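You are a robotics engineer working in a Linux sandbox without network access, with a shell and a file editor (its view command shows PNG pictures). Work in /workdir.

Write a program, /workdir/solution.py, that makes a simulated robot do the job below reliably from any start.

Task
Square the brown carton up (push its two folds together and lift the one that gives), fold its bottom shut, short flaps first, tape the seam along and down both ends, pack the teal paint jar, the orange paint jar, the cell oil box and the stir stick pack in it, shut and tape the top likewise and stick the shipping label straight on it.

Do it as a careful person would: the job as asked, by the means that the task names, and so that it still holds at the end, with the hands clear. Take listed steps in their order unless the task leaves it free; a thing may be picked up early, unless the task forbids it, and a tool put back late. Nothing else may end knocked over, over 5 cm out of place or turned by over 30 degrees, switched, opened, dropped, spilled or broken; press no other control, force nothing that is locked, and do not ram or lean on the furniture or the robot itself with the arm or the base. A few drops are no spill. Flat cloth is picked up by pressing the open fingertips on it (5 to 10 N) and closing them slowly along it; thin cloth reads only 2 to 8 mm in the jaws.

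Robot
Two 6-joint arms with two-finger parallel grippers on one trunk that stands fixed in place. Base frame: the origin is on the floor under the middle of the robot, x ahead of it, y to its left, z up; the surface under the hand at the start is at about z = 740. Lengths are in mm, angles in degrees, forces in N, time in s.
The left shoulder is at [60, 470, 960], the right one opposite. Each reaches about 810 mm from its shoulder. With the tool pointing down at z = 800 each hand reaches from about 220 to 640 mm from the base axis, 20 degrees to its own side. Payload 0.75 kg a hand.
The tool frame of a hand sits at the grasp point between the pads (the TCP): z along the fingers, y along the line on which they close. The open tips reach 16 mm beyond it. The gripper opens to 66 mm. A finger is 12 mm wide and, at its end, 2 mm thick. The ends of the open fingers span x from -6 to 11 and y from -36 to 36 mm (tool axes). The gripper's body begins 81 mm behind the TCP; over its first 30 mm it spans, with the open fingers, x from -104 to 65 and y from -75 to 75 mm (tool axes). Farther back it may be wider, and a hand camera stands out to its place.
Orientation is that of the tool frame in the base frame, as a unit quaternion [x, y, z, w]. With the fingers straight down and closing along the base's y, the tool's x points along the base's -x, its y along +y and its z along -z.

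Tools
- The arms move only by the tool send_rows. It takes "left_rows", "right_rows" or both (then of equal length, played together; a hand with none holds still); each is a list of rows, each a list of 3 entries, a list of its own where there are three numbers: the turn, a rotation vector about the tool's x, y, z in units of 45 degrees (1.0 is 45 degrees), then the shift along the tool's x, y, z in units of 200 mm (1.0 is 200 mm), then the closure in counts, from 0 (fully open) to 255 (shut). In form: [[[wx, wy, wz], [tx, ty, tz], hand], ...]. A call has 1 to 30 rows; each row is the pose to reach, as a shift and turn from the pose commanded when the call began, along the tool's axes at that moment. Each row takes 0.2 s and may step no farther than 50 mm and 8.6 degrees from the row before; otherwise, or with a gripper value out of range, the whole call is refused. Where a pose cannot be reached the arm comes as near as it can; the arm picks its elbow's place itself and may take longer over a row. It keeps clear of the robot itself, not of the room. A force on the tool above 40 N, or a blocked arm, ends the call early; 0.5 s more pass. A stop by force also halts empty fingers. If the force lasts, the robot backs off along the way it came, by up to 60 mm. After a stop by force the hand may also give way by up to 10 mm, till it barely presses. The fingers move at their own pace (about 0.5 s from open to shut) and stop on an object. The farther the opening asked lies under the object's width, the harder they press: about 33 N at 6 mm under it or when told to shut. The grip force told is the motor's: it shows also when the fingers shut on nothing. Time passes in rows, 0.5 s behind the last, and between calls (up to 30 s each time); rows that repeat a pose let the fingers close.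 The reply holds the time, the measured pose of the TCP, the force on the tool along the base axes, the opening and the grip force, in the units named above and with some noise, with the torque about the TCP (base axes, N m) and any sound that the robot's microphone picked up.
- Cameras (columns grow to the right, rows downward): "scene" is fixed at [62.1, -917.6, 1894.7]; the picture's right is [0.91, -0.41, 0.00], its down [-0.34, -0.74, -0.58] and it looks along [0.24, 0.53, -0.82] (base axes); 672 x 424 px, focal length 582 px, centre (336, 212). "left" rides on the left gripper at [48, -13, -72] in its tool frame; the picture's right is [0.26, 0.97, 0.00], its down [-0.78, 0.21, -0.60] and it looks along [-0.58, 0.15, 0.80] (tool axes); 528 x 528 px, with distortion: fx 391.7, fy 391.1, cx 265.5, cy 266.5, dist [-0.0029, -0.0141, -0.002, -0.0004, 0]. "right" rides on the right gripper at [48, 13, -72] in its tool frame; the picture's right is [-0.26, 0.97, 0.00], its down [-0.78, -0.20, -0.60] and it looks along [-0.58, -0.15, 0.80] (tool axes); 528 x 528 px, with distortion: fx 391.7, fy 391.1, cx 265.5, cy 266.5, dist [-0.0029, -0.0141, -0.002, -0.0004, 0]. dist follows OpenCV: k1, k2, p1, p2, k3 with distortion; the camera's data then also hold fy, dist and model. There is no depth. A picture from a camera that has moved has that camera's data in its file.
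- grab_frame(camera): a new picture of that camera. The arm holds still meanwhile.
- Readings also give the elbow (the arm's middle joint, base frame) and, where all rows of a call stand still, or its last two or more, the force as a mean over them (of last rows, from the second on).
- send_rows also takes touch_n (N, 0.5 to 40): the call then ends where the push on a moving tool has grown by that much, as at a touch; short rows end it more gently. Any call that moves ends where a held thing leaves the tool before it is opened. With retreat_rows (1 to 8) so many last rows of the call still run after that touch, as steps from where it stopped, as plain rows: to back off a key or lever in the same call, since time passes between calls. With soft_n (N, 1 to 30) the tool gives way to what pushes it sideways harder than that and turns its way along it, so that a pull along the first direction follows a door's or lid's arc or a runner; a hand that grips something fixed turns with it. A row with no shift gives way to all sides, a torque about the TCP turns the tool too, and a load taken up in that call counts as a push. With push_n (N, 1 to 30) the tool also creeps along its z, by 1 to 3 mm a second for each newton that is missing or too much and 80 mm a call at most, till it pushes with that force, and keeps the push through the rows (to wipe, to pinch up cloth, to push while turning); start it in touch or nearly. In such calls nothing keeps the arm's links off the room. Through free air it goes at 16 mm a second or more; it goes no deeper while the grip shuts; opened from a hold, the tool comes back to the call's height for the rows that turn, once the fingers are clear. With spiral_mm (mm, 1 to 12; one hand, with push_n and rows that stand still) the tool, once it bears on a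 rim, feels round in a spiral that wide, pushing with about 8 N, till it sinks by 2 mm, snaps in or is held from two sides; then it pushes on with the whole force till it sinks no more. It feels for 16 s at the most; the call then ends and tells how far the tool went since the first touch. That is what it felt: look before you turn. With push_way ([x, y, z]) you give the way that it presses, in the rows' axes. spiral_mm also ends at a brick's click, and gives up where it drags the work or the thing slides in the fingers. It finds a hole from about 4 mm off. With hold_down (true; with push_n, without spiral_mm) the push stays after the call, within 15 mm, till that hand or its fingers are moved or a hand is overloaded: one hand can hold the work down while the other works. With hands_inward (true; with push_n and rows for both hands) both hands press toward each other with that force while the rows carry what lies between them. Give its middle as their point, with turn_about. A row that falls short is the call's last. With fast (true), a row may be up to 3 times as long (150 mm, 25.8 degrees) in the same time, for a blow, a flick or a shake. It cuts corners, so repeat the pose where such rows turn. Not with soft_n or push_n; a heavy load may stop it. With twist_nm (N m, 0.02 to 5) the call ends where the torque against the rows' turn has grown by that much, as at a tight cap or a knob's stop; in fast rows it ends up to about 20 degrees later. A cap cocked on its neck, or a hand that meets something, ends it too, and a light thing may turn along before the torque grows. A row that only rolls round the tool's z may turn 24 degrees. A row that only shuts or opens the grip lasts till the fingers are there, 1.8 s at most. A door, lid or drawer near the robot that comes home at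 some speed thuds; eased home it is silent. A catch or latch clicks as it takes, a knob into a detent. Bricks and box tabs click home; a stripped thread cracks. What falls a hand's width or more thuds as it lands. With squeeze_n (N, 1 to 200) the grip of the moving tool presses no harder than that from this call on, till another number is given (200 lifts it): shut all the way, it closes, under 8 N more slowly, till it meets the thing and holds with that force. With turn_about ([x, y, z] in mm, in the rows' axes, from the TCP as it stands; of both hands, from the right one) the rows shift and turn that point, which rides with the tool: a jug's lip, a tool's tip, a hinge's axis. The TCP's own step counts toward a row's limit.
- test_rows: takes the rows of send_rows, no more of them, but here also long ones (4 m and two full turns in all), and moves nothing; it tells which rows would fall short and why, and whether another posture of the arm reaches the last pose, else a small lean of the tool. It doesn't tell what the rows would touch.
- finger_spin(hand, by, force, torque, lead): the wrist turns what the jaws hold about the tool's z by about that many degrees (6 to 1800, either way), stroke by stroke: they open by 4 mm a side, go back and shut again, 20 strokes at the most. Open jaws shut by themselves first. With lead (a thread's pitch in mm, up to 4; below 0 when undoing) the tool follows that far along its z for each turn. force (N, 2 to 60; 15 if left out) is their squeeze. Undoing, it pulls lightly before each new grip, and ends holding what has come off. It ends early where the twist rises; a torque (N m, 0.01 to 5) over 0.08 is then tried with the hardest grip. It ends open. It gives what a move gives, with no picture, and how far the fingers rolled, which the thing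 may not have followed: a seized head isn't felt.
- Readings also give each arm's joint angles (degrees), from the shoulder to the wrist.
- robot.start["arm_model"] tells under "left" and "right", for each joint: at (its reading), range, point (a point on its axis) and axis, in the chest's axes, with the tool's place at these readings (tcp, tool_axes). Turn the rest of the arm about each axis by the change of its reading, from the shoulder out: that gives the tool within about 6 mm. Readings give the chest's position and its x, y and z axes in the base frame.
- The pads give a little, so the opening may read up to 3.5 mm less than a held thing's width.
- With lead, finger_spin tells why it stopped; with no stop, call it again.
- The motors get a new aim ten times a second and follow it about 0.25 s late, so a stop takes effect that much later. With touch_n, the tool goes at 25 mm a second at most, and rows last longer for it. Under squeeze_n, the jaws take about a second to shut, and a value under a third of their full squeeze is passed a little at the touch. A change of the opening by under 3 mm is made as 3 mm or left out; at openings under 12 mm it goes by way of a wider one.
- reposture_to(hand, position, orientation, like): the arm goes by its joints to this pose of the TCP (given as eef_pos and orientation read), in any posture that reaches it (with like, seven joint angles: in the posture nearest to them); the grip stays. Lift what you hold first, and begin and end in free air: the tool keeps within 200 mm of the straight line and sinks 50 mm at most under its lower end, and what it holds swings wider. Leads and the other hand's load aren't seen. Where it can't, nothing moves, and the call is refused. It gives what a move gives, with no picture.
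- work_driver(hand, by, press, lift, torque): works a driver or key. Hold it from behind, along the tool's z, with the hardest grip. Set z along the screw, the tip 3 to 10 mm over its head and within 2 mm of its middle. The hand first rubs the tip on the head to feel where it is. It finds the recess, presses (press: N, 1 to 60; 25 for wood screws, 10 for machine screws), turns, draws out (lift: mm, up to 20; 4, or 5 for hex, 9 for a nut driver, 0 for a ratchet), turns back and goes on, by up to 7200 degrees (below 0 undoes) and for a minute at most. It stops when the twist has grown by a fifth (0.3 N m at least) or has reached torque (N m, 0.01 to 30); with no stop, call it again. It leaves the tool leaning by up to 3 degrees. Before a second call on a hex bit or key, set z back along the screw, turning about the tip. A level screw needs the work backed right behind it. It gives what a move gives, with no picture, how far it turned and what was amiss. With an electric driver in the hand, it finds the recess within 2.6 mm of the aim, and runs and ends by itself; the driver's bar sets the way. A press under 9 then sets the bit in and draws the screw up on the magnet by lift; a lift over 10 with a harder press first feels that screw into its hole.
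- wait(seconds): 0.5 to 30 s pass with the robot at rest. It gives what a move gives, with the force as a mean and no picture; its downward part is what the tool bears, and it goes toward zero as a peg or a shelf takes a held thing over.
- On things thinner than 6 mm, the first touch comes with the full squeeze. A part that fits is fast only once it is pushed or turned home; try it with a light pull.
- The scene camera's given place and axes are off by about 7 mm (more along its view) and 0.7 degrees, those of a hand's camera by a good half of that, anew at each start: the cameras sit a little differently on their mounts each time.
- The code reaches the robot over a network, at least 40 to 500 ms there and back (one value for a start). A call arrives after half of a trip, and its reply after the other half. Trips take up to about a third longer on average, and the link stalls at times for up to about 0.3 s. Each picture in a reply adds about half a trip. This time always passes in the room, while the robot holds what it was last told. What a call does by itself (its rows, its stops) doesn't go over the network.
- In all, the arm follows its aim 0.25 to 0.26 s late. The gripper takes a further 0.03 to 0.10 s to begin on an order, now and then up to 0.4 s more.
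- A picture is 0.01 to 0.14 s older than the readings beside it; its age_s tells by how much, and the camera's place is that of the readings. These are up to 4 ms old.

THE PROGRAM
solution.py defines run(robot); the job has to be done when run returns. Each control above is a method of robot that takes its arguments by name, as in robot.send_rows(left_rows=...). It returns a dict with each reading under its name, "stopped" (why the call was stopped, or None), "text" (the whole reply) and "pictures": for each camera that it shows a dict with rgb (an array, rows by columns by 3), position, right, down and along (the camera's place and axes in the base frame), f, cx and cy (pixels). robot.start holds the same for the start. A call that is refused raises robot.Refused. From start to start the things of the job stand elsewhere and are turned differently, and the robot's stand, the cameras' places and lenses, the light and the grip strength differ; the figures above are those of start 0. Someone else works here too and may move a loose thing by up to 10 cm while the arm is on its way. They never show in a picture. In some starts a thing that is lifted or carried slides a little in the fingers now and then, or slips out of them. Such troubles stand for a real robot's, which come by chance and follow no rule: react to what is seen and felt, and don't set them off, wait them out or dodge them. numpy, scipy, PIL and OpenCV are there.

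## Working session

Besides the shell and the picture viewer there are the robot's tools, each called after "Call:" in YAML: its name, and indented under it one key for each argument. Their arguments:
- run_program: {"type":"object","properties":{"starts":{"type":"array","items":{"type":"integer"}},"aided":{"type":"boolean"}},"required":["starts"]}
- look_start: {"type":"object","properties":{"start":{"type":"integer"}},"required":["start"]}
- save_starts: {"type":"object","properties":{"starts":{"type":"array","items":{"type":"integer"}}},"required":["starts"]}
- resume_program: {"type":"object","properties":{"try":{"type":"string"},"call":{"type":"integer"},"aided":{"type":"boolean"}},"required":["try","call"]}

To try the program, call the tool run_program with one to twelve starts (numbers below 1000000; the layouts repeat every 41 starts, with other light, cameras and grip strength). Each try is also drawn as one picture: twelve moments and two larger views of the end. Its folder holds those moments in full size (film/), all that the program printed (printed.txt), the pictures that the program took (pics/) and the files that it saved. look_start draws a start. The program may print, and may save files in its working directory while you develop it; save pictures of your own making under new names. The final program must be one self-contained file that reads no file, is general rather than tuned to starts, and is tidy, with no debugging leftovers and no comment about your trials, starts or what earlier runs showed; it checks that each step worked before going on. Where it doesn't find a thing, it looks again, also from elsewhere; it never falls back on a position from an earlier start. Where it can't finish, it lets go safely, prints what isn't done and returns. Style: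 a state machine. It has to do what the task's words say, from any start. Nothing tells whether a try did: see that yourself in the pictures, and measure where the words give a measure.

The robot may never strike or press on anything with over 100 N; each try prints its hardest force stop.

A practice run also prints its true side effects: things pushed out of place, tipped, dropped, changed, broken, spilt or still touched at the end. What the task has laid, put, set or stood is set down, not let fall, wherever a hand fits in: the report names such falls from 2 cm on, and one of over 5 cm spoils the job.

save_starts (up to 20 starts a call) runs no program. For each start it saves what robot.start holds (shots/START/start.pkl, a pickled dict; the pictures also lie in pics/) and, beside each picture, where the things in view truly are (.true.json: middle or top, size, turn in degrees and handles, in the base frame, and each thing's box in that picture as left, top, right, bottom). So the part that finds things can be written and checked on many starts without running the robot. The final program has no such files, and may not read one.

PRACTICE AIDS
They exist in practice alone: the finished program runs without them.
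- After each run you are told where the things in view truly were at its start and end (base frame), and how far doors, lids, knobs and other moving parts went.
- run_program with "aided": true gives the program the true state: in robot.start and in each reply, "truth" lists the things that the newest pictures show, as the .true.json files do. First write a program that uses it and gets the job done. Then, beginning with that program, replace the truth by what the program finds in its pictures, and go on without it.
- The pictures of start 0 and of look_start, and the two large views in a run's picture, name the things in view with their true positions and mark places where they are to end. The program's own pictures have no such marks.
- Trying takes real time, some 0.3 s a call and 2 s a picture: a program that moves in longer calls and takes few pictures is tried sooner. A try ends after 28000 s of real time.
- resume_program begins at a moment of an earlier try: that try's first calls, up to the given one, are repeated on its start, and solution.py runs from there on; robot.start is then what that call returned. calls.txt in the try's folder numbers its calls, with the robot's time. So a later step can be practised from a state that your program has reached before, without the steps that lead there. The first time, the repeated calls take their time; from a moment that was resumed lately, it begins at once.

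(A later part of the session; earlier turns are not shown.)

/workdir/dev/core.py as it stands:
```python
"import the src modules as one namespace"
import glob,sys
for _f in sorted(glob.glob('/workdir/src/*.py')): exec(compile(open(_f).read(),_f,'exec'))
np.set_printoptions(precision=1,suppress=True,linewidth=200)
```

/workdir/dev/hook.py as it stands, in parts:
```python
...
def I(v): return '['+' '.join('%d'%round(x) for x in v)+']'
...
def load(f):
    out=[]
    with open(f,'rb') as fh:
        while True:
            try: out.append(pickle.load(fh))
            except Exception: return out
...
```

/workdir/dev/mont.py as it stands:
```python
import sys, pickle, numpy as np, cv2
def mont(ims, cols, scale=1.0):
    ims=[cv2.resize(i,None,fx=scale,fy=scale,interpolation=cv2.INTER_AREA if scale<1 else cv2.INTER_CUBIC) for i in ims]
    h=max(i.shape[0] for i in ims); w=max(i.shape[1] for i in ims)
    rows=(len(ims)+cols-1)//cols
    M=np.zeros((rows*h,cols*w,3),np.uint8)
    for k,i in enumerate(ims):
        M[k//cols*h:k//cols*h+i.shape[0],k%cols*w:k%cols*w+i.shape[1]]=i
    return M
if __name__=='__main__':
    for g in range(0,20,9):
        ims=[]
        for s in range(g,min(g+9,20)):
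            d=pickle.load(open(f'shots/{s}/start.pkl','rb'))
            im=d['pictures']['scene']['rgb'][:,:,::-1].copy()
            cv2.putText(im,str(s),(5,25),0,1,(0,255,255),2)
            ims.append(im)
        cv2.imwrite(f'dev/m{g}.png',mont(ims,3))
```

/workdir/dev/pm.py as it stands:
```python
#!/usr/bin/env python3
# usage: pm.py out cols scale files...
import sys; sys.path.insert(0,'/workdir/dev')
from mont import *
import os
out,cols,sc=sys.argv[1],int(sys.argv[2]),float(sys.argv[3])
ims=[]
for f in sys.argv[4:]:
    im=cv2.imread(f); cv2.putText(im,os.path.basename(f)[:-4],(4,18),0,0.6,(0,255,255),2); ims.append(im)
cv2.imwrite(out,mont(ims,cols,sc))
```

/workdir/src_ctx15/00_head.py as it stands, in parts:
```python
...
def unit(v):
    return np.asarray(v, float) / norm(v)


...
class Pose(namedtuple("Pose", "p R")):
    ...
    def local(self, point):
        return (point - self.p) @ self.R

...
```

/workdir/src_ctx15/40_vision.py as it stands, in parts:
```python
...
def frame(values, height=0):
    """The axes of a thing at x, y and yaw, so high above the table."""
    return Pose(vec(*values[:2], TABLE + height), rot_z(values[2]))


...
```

```bash
cd /workdir; cat src/10_arm.py src/20_rig.py src/25_route.py
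```

```text
# ---------------------------------------------------------------- the arms

OPEN, SHUT = 0, 255
JOINT_LOW = vec(-172, -100, 5, -172, -102, -172)
JOINT_HIGH = vec(172, 68, 175, 172, 123, 172)
COMPLIANCE = vec(.8, .127, .155, .88, .38, 2.9)     # degrees per N m of load
OWN_SAG = vec(0, .18, .08, .6, .4, .2)              # per N m of own weight
FRICTION = vec(.08, .33, .36, .17, .18, .2)         # degrees of dead band
GEAR_FRICTION = vec(0, .06, .02, 0, 0, 0)           # more per N m
UPPER_ARM, FOREARM, HAND, CRANK = 305.94, 300.0, 199.9, 11.31
TOOL_AXES = aim(0, 0)
PLATFORM = Block(Pose(np.zeros(3), np.eye(3)), vec(195, 999, 833))  # robot's stand


def closure(gap):
    """The gripper value for an opening in mm."""
    return int(np.clip(255 * (1 - gap / 66), OPEN, SHUT))


class Arm:
    """One arm. Its joint angles and poses are true ones: read plus offset."""

    def __init__(self, name):
        self.name = name
        self.side = 1 if name == "right" else -1
        self.shoulder = vec(60, -470 * self.side, 960)
        self.bias = np.zeros(6)         # lead learnt from the last errors
        self.push = np.zeros(3)         # force that the hand is to exert
        self.lean = np.zeros(6)         # the way each joint last turned
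        self.grip = OPEN
        self.sent = None                # the command that rows start from
        self.goal = None                # joint angles aimed at
        self.obstacles = [PLATFORM]
        self.correct(np.zeros(18))
        self.carry()

    def correct(self, errors):
        """Allow for six errors each of its stand, joints and camera mount."""
        self.errors, self.offset = errors, errors[6:12]
        self.stand = displacement(errors)

    def carry(self, weight=0.0, centre=(0, 0, 0), outline=()):
        """Note what is held; its centre and outline are in the tool's axes."""
        self.load, self.held = (weight, centre), list(outline)
        self.pusher = np.zeros(3)       # the point that exerts the push

    def read(self, reply):
        name = self.name
        raw = np.delete(reply[name + "_joint angles"], 2)
        self.told = self.stand.then(Pose(
            reply[name + "_eef_pos"],
            Rotation.from_quat(reply[name + "_orientation"]).as_matrix()))
        self.q = self.nearby(raw, self.told) + self.offset
        self.pose = self.forward(self.q)
        self.force = vec(*reply[name + "_ft_force"])
        self.gap = reply[name + "_finger_gap"]

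    def nearby(self, q, pose):
        """Joint angles next to q that put the tool at the pose."""
        here, jacobian = self.forward(q), self.jacobian(q)
        miss = np.r_[np.degrees(pose.p - here.p) / 1000,
                     rotvec(pose.R @ here.R.T)]
        return q + np.linalg.solve(
            jacobian.T @ jacobian + 1e-3 * np.eye(6), jacobian.T @ miss)

    def links(self, q):
        """The joints' axes, a point on each, and the tool's pose."""
        shoulder = self.stand.at(self.shoulder)
        waist = self.stand.R @ rot_z(self.side * q[0])
        elbow = shoulder + waist @ rot_y(q[1]) @ vec(60, 0, 300)
        forearm = waist @ rot_y(q[1] + q[2] - 90)
        wrist = elbow + FOREARM * forearm[:, 0]
        rolled = forearm @ rot_x(self.side * q[3])
        hand = rolled @ rot_y(q[4]) @ rot_x(self.side * q[5])
        axes = np.array([self.side * waist[:, 2], waist[:, 1], waist[:, 1],
                         self.side * forearm[:, 0], rolled[:, 1],
                         self.side * hand[:, 0]])
        points = np.array([shoulder] * 2 + [elbow] + [wrist] * 3)
        return axes, points, Pose(wrist + HAND * hand[:, 0], hand @ TOOL_AXES)

    def forward(self, q):
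        return self.links(q)[2]

    def jacobian(self, q, point=None):
        """Shift (m) of a point on the tool and its turn, per joint radian."""
        axes, points, tool = self.links(q)
        lever = ((tool.p if point is None else point) - points) / 1000
        return np.c_[np.cross(axes, lever), axes].T

    def postures(self, pose):
        """The joint angles, with the wrist either way, that reach a pose."""
        pose = self.stand.inverse().then(pose)
        wrist = pose.p - HAND * pose.R[:, 2] - self.shoulder
        c = (wrist @ wrist - UPPER_ARM ** 2 - FOREARM ** 2) / (
            2 * UPPER_ARM * FOREARM)
        if abs(c) > 1:
            return []
        bend = np.degrees(np.arccos(c))
        rise = (azimuth([norm(wrist[:2]), wrist[2]])
                + azimuth([UPPER_ARM + FOREARM * c, FOREARM * sin(bend)]))
        m = (rot_z(azimuth(wrist)) @ rot_y(bend - rise)).T @ pose.R \
            @ TOOL_AXES.T
        pitch = np.degrees(np.arccos(np.clip(m[0, 0], -1, 1)))
        found = [vec(self.side * azimuth(wrist), 90 - CRANK - rise,
                     bend + CRANK,
                     self.side * azimuth([-s * m[2, 0], s * m[1, 0]]),
                     s * pitch,
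                     self.side * azimuth([s * m[0, 2], s * m[0, 1]]))
                 for s in (1, -1)]
        return [q for q in found if self.margin(q) >= 0]

    def margin(self, q):
        """How far the nearest joint is from its limit."""
        raw = q - self.offset
        return min((raw - JOINT_LOW).min(), (JOINT_HIGH - raw).min())

    def follow(self, q, poses):
        """Joint angles along the poses, going on from q; None if it jumps."""
        path = []
        for pose in poses:
            options = self.postures(pose)
            if not options:
                return None
            best = min(options, key=lambda x: np.abs(x - q).sum())
            if np.abs(best - q).max() > (50 if abs(q[4]) > 8 else 100):
                return None
            path.append(best)
            q = best
        return path

    def command(self, q):
        """The pose to ask for so that the arm rests at q and pushes so."""
        axes, points, tool = self.links(q)
        elbow, wrist = points[2:4]

        def torque(weight, centre):
            return np.cross(centre - points, -weight * UP / 1000).dot(
                axes.T).diagonal()

        upper = torque(7.8, (self.shoulder + 3 * elbow) / 4)
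        lower = torque(7.2, .4 * elbow + .6 * wrist)
        own = (upper * (np.arange(6) < 2) + lower * (np.arange(6) < 3)
               + torque(7, tool.at((-8, 0, -113))))
        held = torque(self.load[0], tool.at(self.load[1]))
        friction = FRICTION + GEAR_FRICTION * np.abs(own + held)
        pushing = self.push @ self.jacobian(q, tool.at(self.pusher))[:3]
        return self.forward(
            q - self.offset + self.bias + friction * self.lean - OWN_SAG * own
            + COMPLIANCE * (pushing - held))

    def give_up(self):
        """Aim at where the arm is, with no lead."""
        self.bias, self.lean = np.zeros((2, 6))
        self.goal, self.push = self.q, np.zeros(3)
        self.sent = self.command(self.q)

    @property
    def target(self):
        return self.forward(self.goal)

    @property
    def tips(self):
        return self.pose.at((0, 0, 16))

    @property
    def lag(self):
        """How far the fingertips are from their aim."""
        return norm(self.tips - self.target.at((0, 0, 16)))


def spread(waypoints, mm, deg):
    """Poses in small steps along lists of waypoints that are run together."""
    rows = []
    for i in range(max(map(len, waypoints)) - 1):
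        legs = [(w[min(i, len(w) - 1)], w[min(i + 1, len(w) - 1)])
                for w in waypoints]
        length = max(np.max(np.divide(a.apart(b), (mm, deg))) for a, b in legs)
        steps = max(1, int(np.ceil(length - 1e-6)))
        rows += [[a.toward(b, k / steps) for a, b in legs]
                 for k in range(1, steps + 1)]
    return [list(path) for path in zip(*rows)]


def eased(start, path):
    """The joint path with shorter steps at both of its ends."""
    before = path[-2] if len(path) > 1 else start
    first = [start + .4 * (path[0] - start)] if len(path) > 1 else []
    last = [before + share * (path[-1] - before) for share in (.55, .85, 1)]
    return first + path[:-1] + last


# ---------------------------------------------------------------- moving

class Stopped(Trouble):
    """A move was ended early."""


class Rig:
    """Both arms, driven to true poses."""

    def __init__(self, robot):
        self.robot = robot
        self.left, self.right = self.arms = Arm("left"), Arm("right")
        self.scene_error = np.zeros(6)
        self.greys = {}
        self.heard = []
        self.take(robot.start)
        for arm in self.arms:
            arm.sent, arm.goal = arm.told, arm.q
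            arm.mount = arm.told.inverse().then(
                camera_pose(robot.start["pictures"][arm.name]))

    def take(self, reply):
        self.reply = reply
        self.heard.append(str(reply.get("heard") or ""))
        for arm in self.arms:
            arm.read(reply)
        return reply

    def call(self, control, **arguments):
        try:
            return self.take(getattr(self.robot, control)(**arguments))
        except self.robot.Refused as refusal:
            raise Stopped(refusal) from None

    def wait(self):
        self.call("wait", seconds=.5)

    def anchor(self, arm):
        """Command the present pose absolutely, so that rows start from it."""
        arm.give_up()
        place, axes = arm.stand.inverse().then(arm.sent)
        try:
            self.call("reposture_to", hand=arm.name, position=place.tolist(),
                      orientation=Rotation.from_matrix(axes).as_quat().tolist(),
                      like=np.insert(arm.goal - arm.offset, 2, 0).tolist())
        except Stopped:
            arm.sent = arm.told

    def play(self, paths, push=None, relax=False, **options):
        """Run joint paths of equal length, {arm: [angles]}, together.

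        push, {arm: force}, is built up on the way; relax lets former pushes
        and the learnt lead die away.
        """
        commands = []
        for arm, path in paths.items():
            poses, bias, before = [arm.sent], arm.bias, arm.push
            after = (push or {}).get(arm, before * (not relax))
            for k, q in enumerate(path, 1):
                share = k / len(path)
                arm.lean = np.clip(arm.lean + (q - arm.goal) / .1, -1, 1)
                arm.bias = bias * (1 - share * relax)
                arm.push = before + share * (after - before)
                arm.goal = q
                poses.append(arm.command(q))
            commands.append(poses)
        commands = spread(commands, 48, 8.3)
        for first in range(0, len(commands[0]), 30):
            rows = {}
            for arm, poses in zip(paths, commands):
                poses = poses[first:first + 30]
                steps = [arm.sent.inverse().then(pose) for pose in poses]
                rows[arm.name + "_rows"] = [
                    [(rotvec(s.R) / 45).tolist(), (s.p / 200).tolist(),
                     arm.grip] for s in steps]
                arm.sent = poses[-1]
            reply = self.call("send_rows", **rows, **options)
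            if reply["stopped"] or "out of reach" in reply["text"]:
                for arm in self.arms:
                    self.anchor(arm)
                raise Stopped(reply["stopped"] or "a pose was out of reach")

    def plan(self, left, right, mm, deg):
        """Joint paths along straight lines through the waypoints."""
        ways = {arm: [arm.target] + ([way] if isinstance(way, Pose) else way)
                for arm, way in zip(self.arms, (left, right)) if way}
        paths = {}
        for arm, poses in zip(ways, spread(list(ways.values()), mm, deg)):
            start = arm.follow(arm.q, [arm.target])
            arm.goal = start[0] if start else arm.goal
            paths[arm] = arm.follow(arm.goal, poses)
            if paths[arm] is None:
                raise Trouble(f"the {arm.name} arm cannot follow its path")
        joints = np.hstack([[arm.goal] + path for arm, path in paths.items()])
        joints = np.vstack([
            np.linspace(a, b, 2 + int(np.abs(b - a).max() / (1.5 * deg)))[1:]
            for a, b in zip(joints, joints[1:])])
        return dict(zip(paths, map(list, np.hsplit(joints, len(paths)))))

    def move(self, left=None, right=None, mm=30, deg=7, relax=True, **options):
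        """Go through a pose or a list of poses with either arm or both."""
        paths = self.plan(left, right, mm, deg)
        self.play({arm: eased(arm.goal, path) for arm, path in paths.items()},
                  relax=relax, **options)

    def go(self, arm, way, **options):
        self.move(**{arm.name: way}, **options)

    def learn(self, arm, gain, keep_push=True):
        """Add a share of the joints' errors to the lead. With keep_push, what
        would change the force of the push is left out."""
        error = arm.goal - arm.q
        if np.abs(error[[3, 5]]).max() > 12:
            wrong = arm.pose.inverse().then(arm.target)
            error = arm.nearby(arm.q, arm.pose.then(wrong)) - arm.q
        if keep_push and arm.push.any():
            load = arm.push @ arm.jacobian(arm.q, arm.pose.at(arm.pusher))[:3]
            give = COMPLIANCE * load
            error = error - give * (load @ error) / (load @ give)
        overshot = error * arm.lean < -.12
        arm.lean = np.where(np.abs(error) > .12, np.sign(error), arm.lean)
        arm.bias = arm.bias + gain * error * np.where(overshot, .5, 1)

    def settle(self, *arms, within=1.8, tries=1, gain=.9):
        """Close in on the poses aimed at."""
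        for _ in range(tries):
            off = [arm for arm in arms if arm.lag > within]
            if not off:
                return
            for arm in off:
                self.learn(arm, gain, keep_push=False)
            self.play({arm: [arm.goal] * 2 for arm in off})

    def reach(self, arm, way, **options):
        self.go(arm, way, **options)
        self.settle(arm)

    def track(self, left=None, right=None, limit=26):
        """Follow poses one by one against loads; False if they are too great."""
        ways = {arm: way for arm, way in zip(self.arms, (left, right)) if way}
        for i in range(max(map(len, ways.values()))):
            step = [way and way[min(i, len(way) - 1)] for way in (left, right)]
            self.play(self.plan(*step, 20, 6))
            if any(norm(arm.force) > limit or arm.lag > 25 for arm in ways):
                return False
            for arm in ways:
                self.learn(arm, .7)
        return True

    def grip(self, arm, value, **options):
        """Move the fingers, and wait until they are there or stand still."""
        arm.grip = value
        for _ in range(3):
            before = arm.gap
            self.play({arm: [arm.goal] * 3}, **options)
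            if abs(closure(arm.gap) - value) < 14 or abs(arm.gap - before) < 1.5:
                return

    def swing(self, left=None, right=None):
        """Go to postures by the joints."""
        goals = {arm: q for arm, q in zip(self.arms, (left, right))
                 if q is not None}
        steps = 1 + int(max(np.abs((q - arm.goal) / (4, 4, 4, 6, 6, 7)).max()
                            for arm, q in goals.items()))
        self.play({arm: eased(arm.goal, [
            arm.goal + (q - arm.goal) * k / steps for k in range(1, steps + 1)])
            for arm, q in goals.items()}, relax=True)
        for arm, q in goals.items():
            if arm.pose.apart(arm.target)[0] > 20:
                self.anchor(arm)
                self.play({arm: eased(arm.goal, [q])})

    def look(self, arm=None):
        """A picture from an arm's camera, or from the scene camera."""
        name = arm.name if arm else "scene"
        view = View(self.robot.grab_frame(camera=name)["pictures"][name], arm)
        view.correct(arm.errors if arm else self.scene_error)
        view.grey = self.greys.get(arm)
        return view


# ---------------------------------------------------------------- routes

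HAND_POINTS = np.array(
    [(x, y, z) for x, half, depths in (
        (-22, 75, (-81, -111)), (22, 75, (-81, -111)), (65, 28, (-81, -111)),
        (-104, 25, (-81, -130)), (-63, 25, (-81, -130)),
        (-32, 42, (-140, -220)), (32, 42, (-140, -220)), (0, 36, (16,)))
     for y in (-half, half) for z in depths], float)
BODY_POINTS = HAND_POINTS[HAND_POINTS[:, 2] < 0]


def headroom(arm, q, heaps):
    """How far the hand and what it holds stay above the platform, the things
    on the table, the leaflet behind them, and heaps (centre, radius)."""
    points = arm.forward(q).at(np.vstack([HAND_POINTS, *arm.held]))
    floor = np.maximum(TABLE + np.where(points[:, 0] < 215, 97, 80),
                       TABLE + 2 * (points[:, 0] - 610))
    for centre, radius in heaps:
        outside = np.maximum(0, norm((points - centre)[:, :2], axis=1) - radius)
        floor = np.maximum(floor, centre[2] - 3 * outside)
    return (points[:, 2] - floor).min()


def branches(arm, poses):
    """(margin, first posture) for the ways to run through the poses."""
    dense = spread([[poses[0]] + list(poses)], 25, 6)[0]
    swept = np.vstack([pose.at(BODY_POINTS) for pose in dense])
    room = min(block.clearance(swept) for block in arm.obstacles)
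    found = []
    for q in arm.postures(poses[0]):
        path = arm.follow(q, dense)
        if path and room > 0:
            found.append((min(min(arm.margin(x), abs(x[4]) + 3,
                                  x[2] - CRANK - 5, room) for x in path), q))
    return found


def ease(arm, *options):
    """The margin with which an arm can run through the best list of poses."""
    return max([margin for poses in options
                for margin, _ in branches(arm, poses)], default=-1)


def choose(arm, options, enough=15):
    """The list of poses, and its first posture, that suits the arm best."""
    rated = [(min(margin, enough) - .02 * np.abs(q - arm.goal).sum() - .3 * i,
              i, q) for i, poses in enumerate(options)
             for margin, q in branches(arm, poses)]
    if not rated:
        raise Trouble(f"out of the {arm.name} arm's reach")
    _, i, q = max(rated, key=lambda entry: entry[0])
    return options[i], q


def route(arm, goal, heaps):
    """Postures by which the arm swings to the goal and keeps its headroom."""
    def lifted(q, by):
        return q + vec(0, -.55, -.3, 0, 0, 0) * by

    need = min(10, headroom(arm, arm.goal, heaps) - 8,
               headroom(arm, goal, heaps) - 8)
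    middle = (arm.goal + goal) / 2
    ways = [[]] + [[lifted(middle, by)] for by in (10, 20, 35)] + [
        [lifted(arm.goal, by), lifted(goal, by)] for by in (10, 20, 35, 50)]
    for way in ways:
        stops = [arm.goal] + way + [goal]
        if all(headroom(arm, q, heaps) >= need and arm.margin(q) >= 0
               for a, b in zip(stops, stops[1:])
               for q in np.linspace(a, b, 12)):
            return stops[1:]
    raise Trouble(f"no free way for the {arm.name} arm")
```

```bash
cd /workdir; cat src/50_model.py; sed -n '1,/== clear space/p' runs/136_start124/log.txt | tail -12 | cut -c1-220; ls runs/136_start124 | grep -E 'L(07|08|09|10|11)[0-9].*png'; grep -n -E '^ *(8[5-9]|9[0-6])[^0-9]' runs/136_start124/calls.txt | cut -c1-200
```

```text
# ---------------------------------------------------------------- the carton

LONG, SHORT, WALL, FLAP, CARD = 210.0, 150.0, 101.0, 75.0, 3.5
HALF_LONG, HALF_SHORT = LONG / 2 + CARD, SHORT / 2 + CARD
SEAM = 140          # the seam's azimuth in which the gun can run along it
STAND_Y = -220      # as far right as the left hand can work
RELAY = 208         # where, along the seam, goods pass from hand to hand
NEAR, FAR = RIGHT, LEFT = -1, 1


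class Box:
    """The standing carton. s runs along its seam toward the robot's left, n
    across it away from the robot, and h up from the top of its shut flaps."""

    def __init__(self, x, y, seam, top):
        self.seam, self.top = seam, top
        self.centre = vec(x, y, top)
        self.along, self.across = heading(seam), heading(seam - 90)
        self.block = Block(frame((x, y, seam)),
                           vec(HALF_LONG, HALF_SHORT, top - TABLE))

    def at(self, s, n, h):
        return self.centre + s * self.along + n * self.across + h * UP

    def aim(self, off_seam, dip, roll=0):
        return aim(self.seam + off_seam, dip, roll)

    def on_short(self, end, angle, radius, n=0.0):
        """A point just outside the short flap that is folded by an angle."""
        inward = radius * sin(angle) - 5 * cos(angle)
        return self.at(end * (LONG / 2 + 2 - inward), n,
                       radius * cos(angle) + 4 * sin(angle) - 5)

    def on_long(self, side, angle, radius, s=0.0):
        inward = radius * sin(angle) - 5 * cos(angle)
        return self.at(s, side * (SHORT / 2 + 2 - inward),
                       radius * cos(angle) + 2 * sin(angle) - 2)


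ON_FLAPS, ON_BOTTOM = TABLE + 178.8, TABLE + 106.5      # heights of its top


# A good's size is its length, its width in the jaws and its height. The jaws
# take it so far ahead of its middle, at a dip, and come to a place in the carton
# (s, n, height over the table) that leaves it out of the short flaps' way. The
# hand fits in there at FITTING_DIP, facing the nearer long wall.
Good = namedtuple("Good", "name colour size round ahead dip place")
GOODS = (
    Good("teal paint jar", TEAL, (54, 54, 42), True, 0, 68, (-15, 42, 18)),
    Good("orange paint jar", ORANGE, (54, 54, 42), True, 0, 68, (-15, -28, 18)),
    Good("cell oil box", PURPLE, (75, 40, 36), False, 0, 68, (-4, -33, 50)),
    Good("stir stick pack", YELLOW, (105, 40, 26), False, 40, 86, (41, 50, 37)))
FITTING_DIP = 68


def cuboid(length, width, low, high):
    return np.array(list(product((-length / 2, length / 2),
                                 (-width / 2, width / 2), (low, high))))


def drum(diameter, low, high):
    return np.array([diameter / 2 * heading(angle) + z * UP
                     for angle in range(0, 360, 15) for z in (low, high)])


def good_shape(good, foot):
    length, width, height = good.size
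    parts = ([drum(50, 0, 31), drum(width, 31, height)] if good.round
             else [cuboid(length, width, 0, height)])
    return Shape(good.name, good.colour, 1 if good.round else 180,
                 lambda: [part + foot * UP for part in parts])


def lying_tube(skew):
    rise = SHORT * vec(cos(skew), 0, sin(skew))
    return [np.vstack([base, base + rise]) - (SHORT / 2, 0, 0)
            for base in (cuboid(LONG + 3 + 4 * sin(skew), WALL, 0, 6),
                         cuboid(LONG - 5 + 12 * sin(skew), WALL + 2 * FLAP, 0, 6))]


def standing_tube(top, left, right):
    """The carton with its upper short flaps at two angles. Its values are its
    skew and the angles of the long flaps."""
    def flap(az, half, width, angle, hinge):
        plate = cuboid(CARD, width, 0, FLAP) @ rot_y(-angle).T
        return (plate + (half + CARD / 2, 0, top - TABLE - hinge)) @ rot_z(az).T

    def parts(skew, near, far):
        return [part + np.outer(part[:, 1], (sin(skew), cos(skew) - 1, 0))
                for part in (
                    cuboid(2 * HALF_LONG, 2 * HALF_SHORT, 1, top - TABLE - 5),
                    flap(90, SHORT / 2, LONG, near, 3),
                    flap(-90, SHORT / 2, LONG, far, 3),
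                    flap(0, LONG / 2, SHORT - 4, left, 7),
                    flap(180, LONG / 2, SHORT - 4, right, 7))]

    return Shape("carton", BROWN, 180, parts)


ALL_UP, SHORTS_DOWN = (0, 0, 0, 0), (0, 0, 88, 88)
SPRUNG, ALL_DOWN = (45, 45, 88, 88), (88, 88, 90, 90)

FLAT_HALF = vec((LONG + SHORT) / 2, WALL / 2 + FLAP)
BOARD_TOP, FLAT_TOP, HANDLE_HEIGHT, LABEL_HEIGHT = 8, 12, 37, 75
FLAT = Shape("flat carton", BROWN, 180, lambda: lying_tube(2))
LYING = Shape("opened carton", BROWN, 360, lying_tube)
BOARD = Shape("order board", BROWN, 180,
              lambda longer: [cuboid(195 + longer, 195 - longer, 0, BOARD_TOP)])
LABEL = Shape("label", WHITE, 180,
              lambda: [cuboid(114, 76, LABEL_HEIGHT - .5, LABEL_HEIGHT)])
STUCK = Shape("label on the carton", WHITE, 180,
              lambda: [cuboid(114, 76, 106, 106.5)])
GUN = Shape("tape gun", RED, 360, lambda: [cuboid(128, 18, 23, 51) + (3, 0, 0),
                                           drum(72, 62, 63) + (126, 27, 0)])

#69 r [375 -469 1111] e[0 1 -3] F[-4 0 -6] g66 W2
  cal agree 0.86 sd 0.02 level [ 0.  -0.1  0. ]
== survey @69
#73 l [234 276 1136] e[0 0 -1] F[-3 5 -6] g66 W2
#75 l [149 226 1136] e[1 1 -1] F[-1 1 -1] g66 W2
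#77 l [374 470 1113] e[0 1 -2] F[7 0 4] g66 W2
#78 r [306 -547 1135] e[0 1 -2] F[-5 2 -6] g66 W-
#80 r [307 -386 1135] e[0 0 -1] F[-3 -2 -3] g66 W2
#82 r [234 -274 1135] e[1 0 0] F[0 -1 1] g66 W2
#84 r [372 -467 1113] e[-1 1 0] F[5 0 3] g66 W2
  shift [-2 -5] spot [351 -120 740]
== clear space @84
L074_left.png
L076_left.png
L079_right.png
L081_right.png
L083_right.png
L085_scene.png
L104_left.png
L105_scene.png
L114_left.png
L115_scene.png
L117_left.png
L119_right.png
85:85 202.7 s grab_frame
86:86 209.3 s send_rows
87:87 211.8 s send_rows
88:88 213.1 s send_rows
89:89 214.2 s reposture_to
90:90 215.3 s reposture_to
91:91 217.0 s send_rows
92:92 218.6 s send_rows
93:93 220.9 s send_rows
94:94 225.2 s send_rows
95:95 229.5 s send_rows
96:96 232.0 s send_rows
```

```bash
cd /workdir; cat dev/hook.py; ls shots | head -70 | tr '\n' ' '
```

```text
"dev only: logging, truth, resume"
import sys,glob,json,pickle,os; sys.path.insert(0,'/workdir/dev')
from core import *
import core
class D: yaw=0; n=0; T={}; verbose=True; log={}; job=None; moved=()
def P(*a):
    with open('log.txt','a') as f: print(*a,file=f)
def I(v): return '['+' '.join('%d'%round(x) for x in v)+']'
def key(r): return (r.get('t'),tuple(r['left_eef_pos']),tuple(r['right_eef_pos']))
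def truth(r):
    for t in r.get('truth') or []:
        if not t.get('fixed'):
            t['fixed']=1
            for k in('centre','top'):
                if k in t: t[k]=list(rot_z(D.yaw)@t[k])
            if 'yaw' in t: t['yaw']+=D.yaw
        t['n']=D.n; D.T[t['name'].replace('brown carton ','')]=t
def angles(full=False):
    T={n:t for n,t in D.T.items() if t['n']==D.n}
    g=lambda n:('%d'%T[n]['now'] if n in T else '-')
    w=[T[n]['now'] if n!='back wall' else 180-T[n]['now'] for n in ('left wall','right wall','back wall') if n in T]
    o='W'+('%d'%w[0] if w else '-')
    for e in ('bottom','top')[:1+(full or getattr(D,'top',False))]:
        s=','.join(g(f'{a} {e} flap') for a in ('left','right','front','back'))
        if s.strip('0,-'): o+=' '+e[0].upper()+':'+s
    if 'inside' in T and (full or getattr(D,'inside',False)): o+=' in'+I(T['inside']['top']+[T['inside']['yaw']])
    return o
class Proxy:
    def __init__(s,robot): s._r=robot; s.start=robot.start; s.Refused=robot.Refused
    def __getattr__(s,name):
        f=getattr(s._r,name)
        def call(**kw):
            r=f(**kw)
            if name=='test_rows': return r
            D.n+=1; truth(r)
            if name=='grab_frame':
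                c=kw['camera']; pic=r['pictures'][c]; D.last=f'L{D.n:03d}_{c}'
            if r.get('heard'): P('    heard',D.n,r['heard'])
            if 'out of reach' in r.get('text',''): P('    SHORT',D.n,[l[:200] for l in r['text'].split('\n') if 'out of reach' in l])
            if r.get('stopped'): P('    STOPPED',D.n,r['stopped'][:100])
            return r
        return call
Rig.__getstate__=lambda s:{k:v for k,v in s.__dict__.items() if k not in('robot','reply')}
def save(rig):
    D.log[key(rig.reply)]=pickle.dumps((D.job,D.n,D.T,{k:v for k,v in rig.reply.items() if k!='pictures'}))
    with open('states.bin','ab') as f: pickle.dump((D.n,key(rig.reply),D.log[key(rig.reply)]),f)
def load(f):
    out=[]
    with open(f,'rb') as fh:
        while True:
            try: out.append(pickle.load(fh))
            except Exception: return out
def wrapm(name,after):
    f=getattr(Rig,name)
    def g(s,*a,**k):
        try: r=f(s,*a,**k); return r
        finally: after(s,a,locals().get('r'))
    setattr(Rig,name,g)
def dry(): return getattr(D,"dry",False)
def after_play(s,a,r):
    save(s); D.played=D.n
    if D.verbose: P(f'#{D.n}',' '.join(f"{m.name[0]} {I(m.tips)} e{I(m.tips-m.target.at((0,0,16)))} F{I(m.force)} g{m.gap:.0f}" for m in a[0]),angles())
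def after_look(s,a,v):
    if v is None: return
    cv2.imwrite(D.last+'.png',v.rgb[:,:,::-1]); d=dict(v.__dict__); d.pop('rgb'); d['arm']=v.arm and v.arm.name; d['truth']=[t for t in D.T.values() if t['n']==D.n]; d['arms']=[(m.q,m.gap) for m in s.arms]; d['state']=getattr(D.job,'state',None)
    pickle.dump(d,open(D.last+'.pkl','wb'))
wrapm('play',after_play); wrapm('wait',lambda s,a,r:save(s)); wrapm('look',after_look)
class Holder: pass
def begin(robot,make=None):
    "the job object: new, or restored from the moment that is resumed"
    px=Proxy(robot); r=robot.start
    if r['t']>0:
        best=(1e9,None,None); k0=key(r)
        for f in sorted(glob.glob('/workdir/runs/*/states.bin'),reverse=True)[:80]:
            for n,k,v in load(f):
                d=abs(k[0]-k0[0])*2+np.abs(vec(*k[1],*k[2])-vec(*k0[1],*k0[2])).sum()
                if d<best[0]-1e-6 or (f==best[1] and abs(d-best[0])<1e-6): best=(d,f,v)
            if best[0]<1e-6: break
        D.job,D.n,D.T,_=pickle.loads(best[2])
        px.start=dict(r,pictures=pickle.load(open('/workdir/shots/0/start.pkl','rb'))['pictures'])
        if not isinstance(D.job,Job):
            old=D.job.rig; D.job=Job(px); D.job.rig=old; D.job.left,D.job.right=old.arms
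        for k,v in Job(px).__dict__.items(): D.job.__dict__.setdefault(k,v)
        for a in D.job.rig.arms:
            for k,v in Arm(a.name).__dict__.items(): a.__dict__.setdefault(k,v)
        D.job.rig.robot=px; D.job.rig.take(r); P('resumed from',best[1],D.n,'dist %.1f'%best[0])
    elif make: D.job=make(px)
    else: D.job=Job(px)
    truth(r); return D.job
def view(f):
    "a saved look"
    f=f[:-4] if f[-4]=='.' else f; v=View.__new__(View); v.__dict__.update(pickle.load(open(f+'.pkl','rb'))); v.rgb=np.ascontiguousarray(cv2.imread(f+'.png')[:,:,::-1]); v.file=f
    if hasattr(v,'dist'): v.rgb=cv2.undistort(v.rgb,v.lens,v.dist)
    v.arm=v.arm and Arm(v.arm)
    if hasattr(v,'mount'):
        v.told=v.mount
        if v.arm: v.model=Arm(v.arm.name); v.model.mount=v.mount
    return v
core.P=P
def _print(*a):
    import traceback; e=sys.exc_info()[2]
    P('! TROUBLE',D.n,*a,[f.filename.split('/')[-1][:2]+':%d'%f.lineno for f in traceback.extract_tb(e) if 'src' in f.filename][1:5] if e else '')
core.print=_print
def tlook(job):
    v=D.verbose; job.rig.look(); return D.T
def wall_angle():
    c=[(t['n'],t['now'] if n!='back wall' else 180-t['now']) for n,t in D.T.items() if n in('left wall','right wall','back wall')]
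    return max(c)[1]
def parts(): P('    ',{k.replace(' wall',''):I(v['centre']) for k,v in D.T.items() if 'wall' in k and v['n']>=D.n-1})
def flaps(e='bottom'): return [D.T[f'{a} {e} flap']['now'] for a in ('left','right','front','back')]
def gunlog():
    j=D.job; t=D.T.get('red tape gun'); R=j.right
    if not t or t['n']!=D.n or not R.held: return ''
    hd=rot_z(D.yaw)@vec(*t['handles'][0]); d=unit(vec(*t['centre'])-hd); G0=R.pose.R@GRIP.R.T
    gz=unit(G0[:,2]-d*(d@G0[:,2])); G=np.c_[d,np.cross(gz,d),gz]@rot_z(-10.2); r=hd+G@ROLLER; b=j.box; A=np.c_[b.along,b.across,UP]
    return ' roller'+I((r-b.centre)@A)+' e%.0f'%np.degrees(np.arctan2(-G[2,0],-G[:,0]@b.along))+' turn%s'%rotvec(G0.T@G)[1:].round(1)+' bite'+I((R.pose.p-hd)@G)+' F'+I(R.force@A)+' g%.1f'%R.gap
def after_play2(s,a,r):
    if getattr(D,'gun',0): P(f'#{D.n}',gunlog(),' '.join(f"{m.name[0]} e{I((m.tips-m.target.at((0,0,16)))@np.c_[D.job.box.along,D.job.box.across,UP])}" for m in a[0]),angles())
wrapm('play',after_play2)
def why(arm,poses):
    m=Arm.margin; Arm.margin=lambda s,q:0
    qs=[(arm.postures(p) or [np.zeros(6)])[0] for p in poses]; Arm.margin=m
    for k in range(6): P('!',arm.name[0],'q%d'%(k+1),I(np.array(qs)[:,k]))
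core.why=why
def goodslog():
    b=D.job.box; P('   ',[(g.name[:4],I((vec(*t['centre'])-b.centre)@np.c_[b.along,b.across]),t['foot_top_z'][0],t['tilt'],round(t['yaw'])) for g in GOODS for t in [D.T[g.name]] if t['n']>D.n-3 and t['centre'][1]<30],angles())

def true_values(shape,v):
    n=shape.name; T=D.T
    try:
        if n in('flat carton','opened carton'):
            t=T['inside']; return [*(vec(*t['top'])+rot_z(t['yaw'])@vec(75,44.5,0))[:2],t['yaw'],wall_angle()][:len(v)]
        if n=='carton':
            t=T['inside']; assert t['n']>D.n-6; W=wall_angle(); u=heading(t['yaw']); bot=D.job.box.top>TABLE+150; nn=np.cross(UP,u)*(1 if bot else -1)
            c=vec(*t['top'])+75*cos(W)*u+75*(sin(W)-1)*nn
            return [*c[:2],t['yaw']]
        t=T[{'label':'shipping label','tape gun':'red tape gun'}.get(n,n)]
        return [*(t['handles'][0] if 'gun' in n else t['centre'])[:2],t['yaw']+90*('oil' in n or 'label' in n)]
    except Exception: return None
def versus(shape,v):
    t=true_values(shape,v)
    if t is None: return ''
    d=vec(*v[:len(t)])-t; d[2]=wrap(d[2],90 if shape is BOARD else shape.period); d[:2]-=getattr(D.job,'dshift',0); return 'd'+I(d)
fit0=core.fit
def fit1(*a,**k): r=fit0(*a,**k); D.q.append(r.quality); return r
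core.fit=fit1; D.q=[]
def wrapj(name):
    f=getattr(Job,name)
    def g(j,shape,*a,**k):
        D.q=[]; r=None
        try: r=f(j,shape,*a,**k); return r
        finally: P(f'  {name[:3]} #{D.n}',shape.name[:6],'q'+','.join('%d'%(100*q) for q in D.q),*(() if r is None else (I(r),versus(shape,r),angles(True).split(' in')[0] if shape.name=='carton' and name=='locate' else '')))
    setattr(Job,name,g)
wrapj('locate'); wrapj('confirm')
adj0=core.adjust
def adj1(v):
    r=adj0(v)
    P('  cal agree %.2f sd %.2f'%(r[2],r[1][[9,10,27,28]].max()),'level',levelling(r[3])[2:5].round(1)); return r
core.adjust=adj1
def steps(job,first,last=None):
    s=first; tr=Counter()
    while s:
        job.state=s; save(job.rig); P(f'== {s} @{getattr(D,"played",D.n)}'); nxt=step(job,s,tr)
        if s=='survey' and D.T and nxt not in(s,None):
            sh=[FLAT,BOARD,LABEL]+[good_shape(g,8) for g in GOODS]; job.dshift=np.mean([job.seen[x.name][:2]-true_values(x,[0]*3)[:2] for x in sh],0); P('  shift',I(job.dshift),'spot',I(job.spot))
        if s.startswith(('pack','fold top s')) and D.T and not dry(): job.rig.look(job.right); goodslog()
        if s==last or tr[s]>=getattr(D,'tries',9): break
        s=nxt
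    if not s: let_go(job)
    job.rig.wait(); P('END',D.n)
def looks(run,n,k=3,back=5):
    import re
    return [view(f) for f in [f for f in sorted(glob.glob(f'/workdir/runs/{run}*/L*.png')) if n-back<=int(re.search(r'L(\d+)',f)[1])<=n][-k:]]
def overlay(V,shape,val,out='/workdir/dev/a.png',scale=1):
    ims=[]
    for v in V:
        im=v.rgb[:,:,::-1].copy(); parts=placed(shape,val); w,_=outline(v,parts)
        for p in v.pixels(w@np.vstack(parts)): cv2.circle(im,tuple(np.rint(p*8).astype(int)),6,(0,255,0),-1,shift=3)
        ims.append(cv2.resize(im,None,fx=scale*528/im.shape[0],fy=scale*528/im.shape[0],interpolation=cv2.INTER_AREA))
    cv2.imwrite(out,np.hstack(ims))

ra0=core.roll_along
sg0=core.sight_gun
def sg1(job):
    D.q=[]; g=None
    try: g=sg0(job); return g
    finally:
        b=job.box; A=np.c_[b.along,b.across,UP]
        P('   sight',D.n,'q'+','.join('%d'%(100*q) for q in D.q),*(() if g is None else ('tilt %.1f'%rotvec(g.R@GRIP.R.T)[1],I(g.p-GRIP.p),'roller',I((job.right.pose.at(g.local(ROLLER))-b.centre-vec(*getattr(job,'dshift',(0,0)),0))@A))),'true',gunlog()[:45])
core.sight_gun=sg1
def ra1(job,grip,way):
    ra0(job,grip,way)
    if len(way)>1: P('   gun',D.n,gunlog(),angles())
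core.roll_along=ra1
0 1 10 11 12 13 14 15 16 17 18 19 2 20 21 22 23 24 25 26 27 28 29 3 30 31 32 33 34 35 36 37 38 39 4 40 41 42 43 44 45 46 47 48 49 5 50 51 52 53 54 55 56 57 58 59 6 7 8 9 
```

```bash
cd /workdir; python3 dev/pm.py dev/a.png 3 1 runs/136_start124/L074_left.png runs/136_start124/L085_scene.png runs/136_start124/L104_left.png; ls runs/136_start124/pics | head -5; cat > dev/t1.py <<'P'
from hook import *
import glob
for r in sorted(glob.glob('/workdir/runs/13[36]_*')):
    st=load(r+'/states.bin')
    for n,k,v in st:
        j=pickle.loads(v)[0]
        if getattr(j,'state','')=='clear space': break
    board=j.seen[BOARD.name]
    jars=np.mean([frame(j.seen[g.name]).p for g in GOODS if g.round],0)
    loc=16*unit(frame(board).local(jars)); pt=frame(board).at(loc)
    out=[]
    for g in GOODS:
        l=frame(j.seen[g.name]).local(pt)[:2]
        d=norm(l)-27 if g.round else norm(np.maximum(0,np.abs(l)-np.array(g.size[:2])/2))
        out.append('%s %s d%.0f'%(g.name[:4],I(frame(board).local(frame(j.seen[g.name]).p)[:2]),d))
    print(r[-12:],I(board),'move %.0f'%(j.turn_y+380-board[1]),I(loc[:2]),*out)
P
cd dev && python3 t1.py
```

```text
000_left.json
000_left.png
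000_right.json
000_right.png
000_scene.json
133_start117 [350 187 80 4] move -27 [0 -16] teal [50 -53] d35 oran [-50 -51] d34 cell [65 44] d50 stir [-39 44] d41
133_start119 [382 170 98 7] move -10 [1 16] teal [-46 56] d35 oran [51 55] d37 cell [-64 -48] d51 stir [38 -46] d43
133_start121 [371 174 20 5] move -14 [0 -16] teal [49 -55] d36 oran [-50 -52] d35 cell [65 45] d50 stir [-38 41] d37
133_start122 [375 103 176 5] move 76 [0 16] teal [-49 54] d35 oran [51 53] d36 cell [-67 -45] d53 stir [37 -44] d40
133_start128 [391 76 84 4] move 84 [0 -16] teal [49 -53] d35 oran [-49 -51] d33 cell [65 47] d51 stir [-37 45] d42
133_start140 [389 10 101 2] move 150 [0 -16] teal [50 -51] d34 oran [-49 -50] d32 cell [63 49] d51 stir [-36 47] d43
133_start143 [404 -19 109 4] move 179 [1 -16] teal [53 -53] d37 oran [-46 -52] d32 cell [65 48] d51 stir [-37 46] d41
133_start147 [369 67 81 5] move 93 [0 16] teal [-49 57] d37 oran [49 56] d37 cell [-64 -46] d51 stir [37 -46] d42
133_start150 [379 -25 92 3] move 185 [0 -16] teal [50 -53] d35 oran [-48 -52] d33 cell [65 47] d52 stir [-35 44] d40
133_start161 [428 -16 91 4] move 176 [1 -16] teal [51 -52] d35 oran [-47 -51] d32 cell [66 48] d52 stir [-37 44] d40
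136_start123 [387 32 86 4] move 128 [0 -16] teal [51 -53] d36 oran [-49 -52] d34 cell [65 47] d50 stir [-37 46] d42
136_start124 [376 88 5 6] move 72 [-1 16] teal [-53 56] d39 oran [47 55] d35 cell [-67 -45] d52 stir [36 -46] d42
136_start125 [367 66 67 6] move 94 [0 16] teal [-49 57] d37 oran [50 56] d37 cell [-65 -44] d50 stir [37 -46] d42
136_start126 [444 74 82 4] move 86 [0 16] teal [-50 56] d37 oran [50 58] d38 cell [-66 -44] d51 stir [36 -46] d42
136_start127 [409 78 71 4] move 90 [0 16] teal [-51 57] d38 oran [49 57] d37 cell [-66 -45] d51 stir [36 -46] d42
136_start129 [366 175 90 4] move 52 [0 -16] teal [50 -53] d35 oran [-50 -51] d34 cell [65 44] d50 stir [-38 45] d41
136_start130 [385 211 89 3] move -51 [0 -16] teal [50 -52] d35 oran [-50 -51] d34 cell [65 46] d51 stir [-39 45] d41
136_start131 [370 133 171 5] move 27 [1 -16] teal [52 -56] d38 oran [-47 -55] d35 cell [66 45] d51 stir [-37 47] d42
136_start132 [377 11 3 6] move 149 [0 -16] teal [48 -54] d35 oran [-51 -56] d37 cell [66 46] d51 stir [-38 44] d40
136_start133 [389 166 87 4] move 62 [0 -16] teal [50 -53] d35 oran [-50 -52] d35 cell [65 45] d51 stir [-41 43] d40
136_start134 [368 121 90 4] move 39 [0 -16] teal [49 -54] d35 oran [-49 -52] d34 cell [64 43] d48 stir [-39 45] d42
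136_start135 [339 7 173 6] move 153 [0 16] teal [-48 55] d35 oran [49 56] d36 cell [-65 -45] d51 stir [37 -44] d41
```

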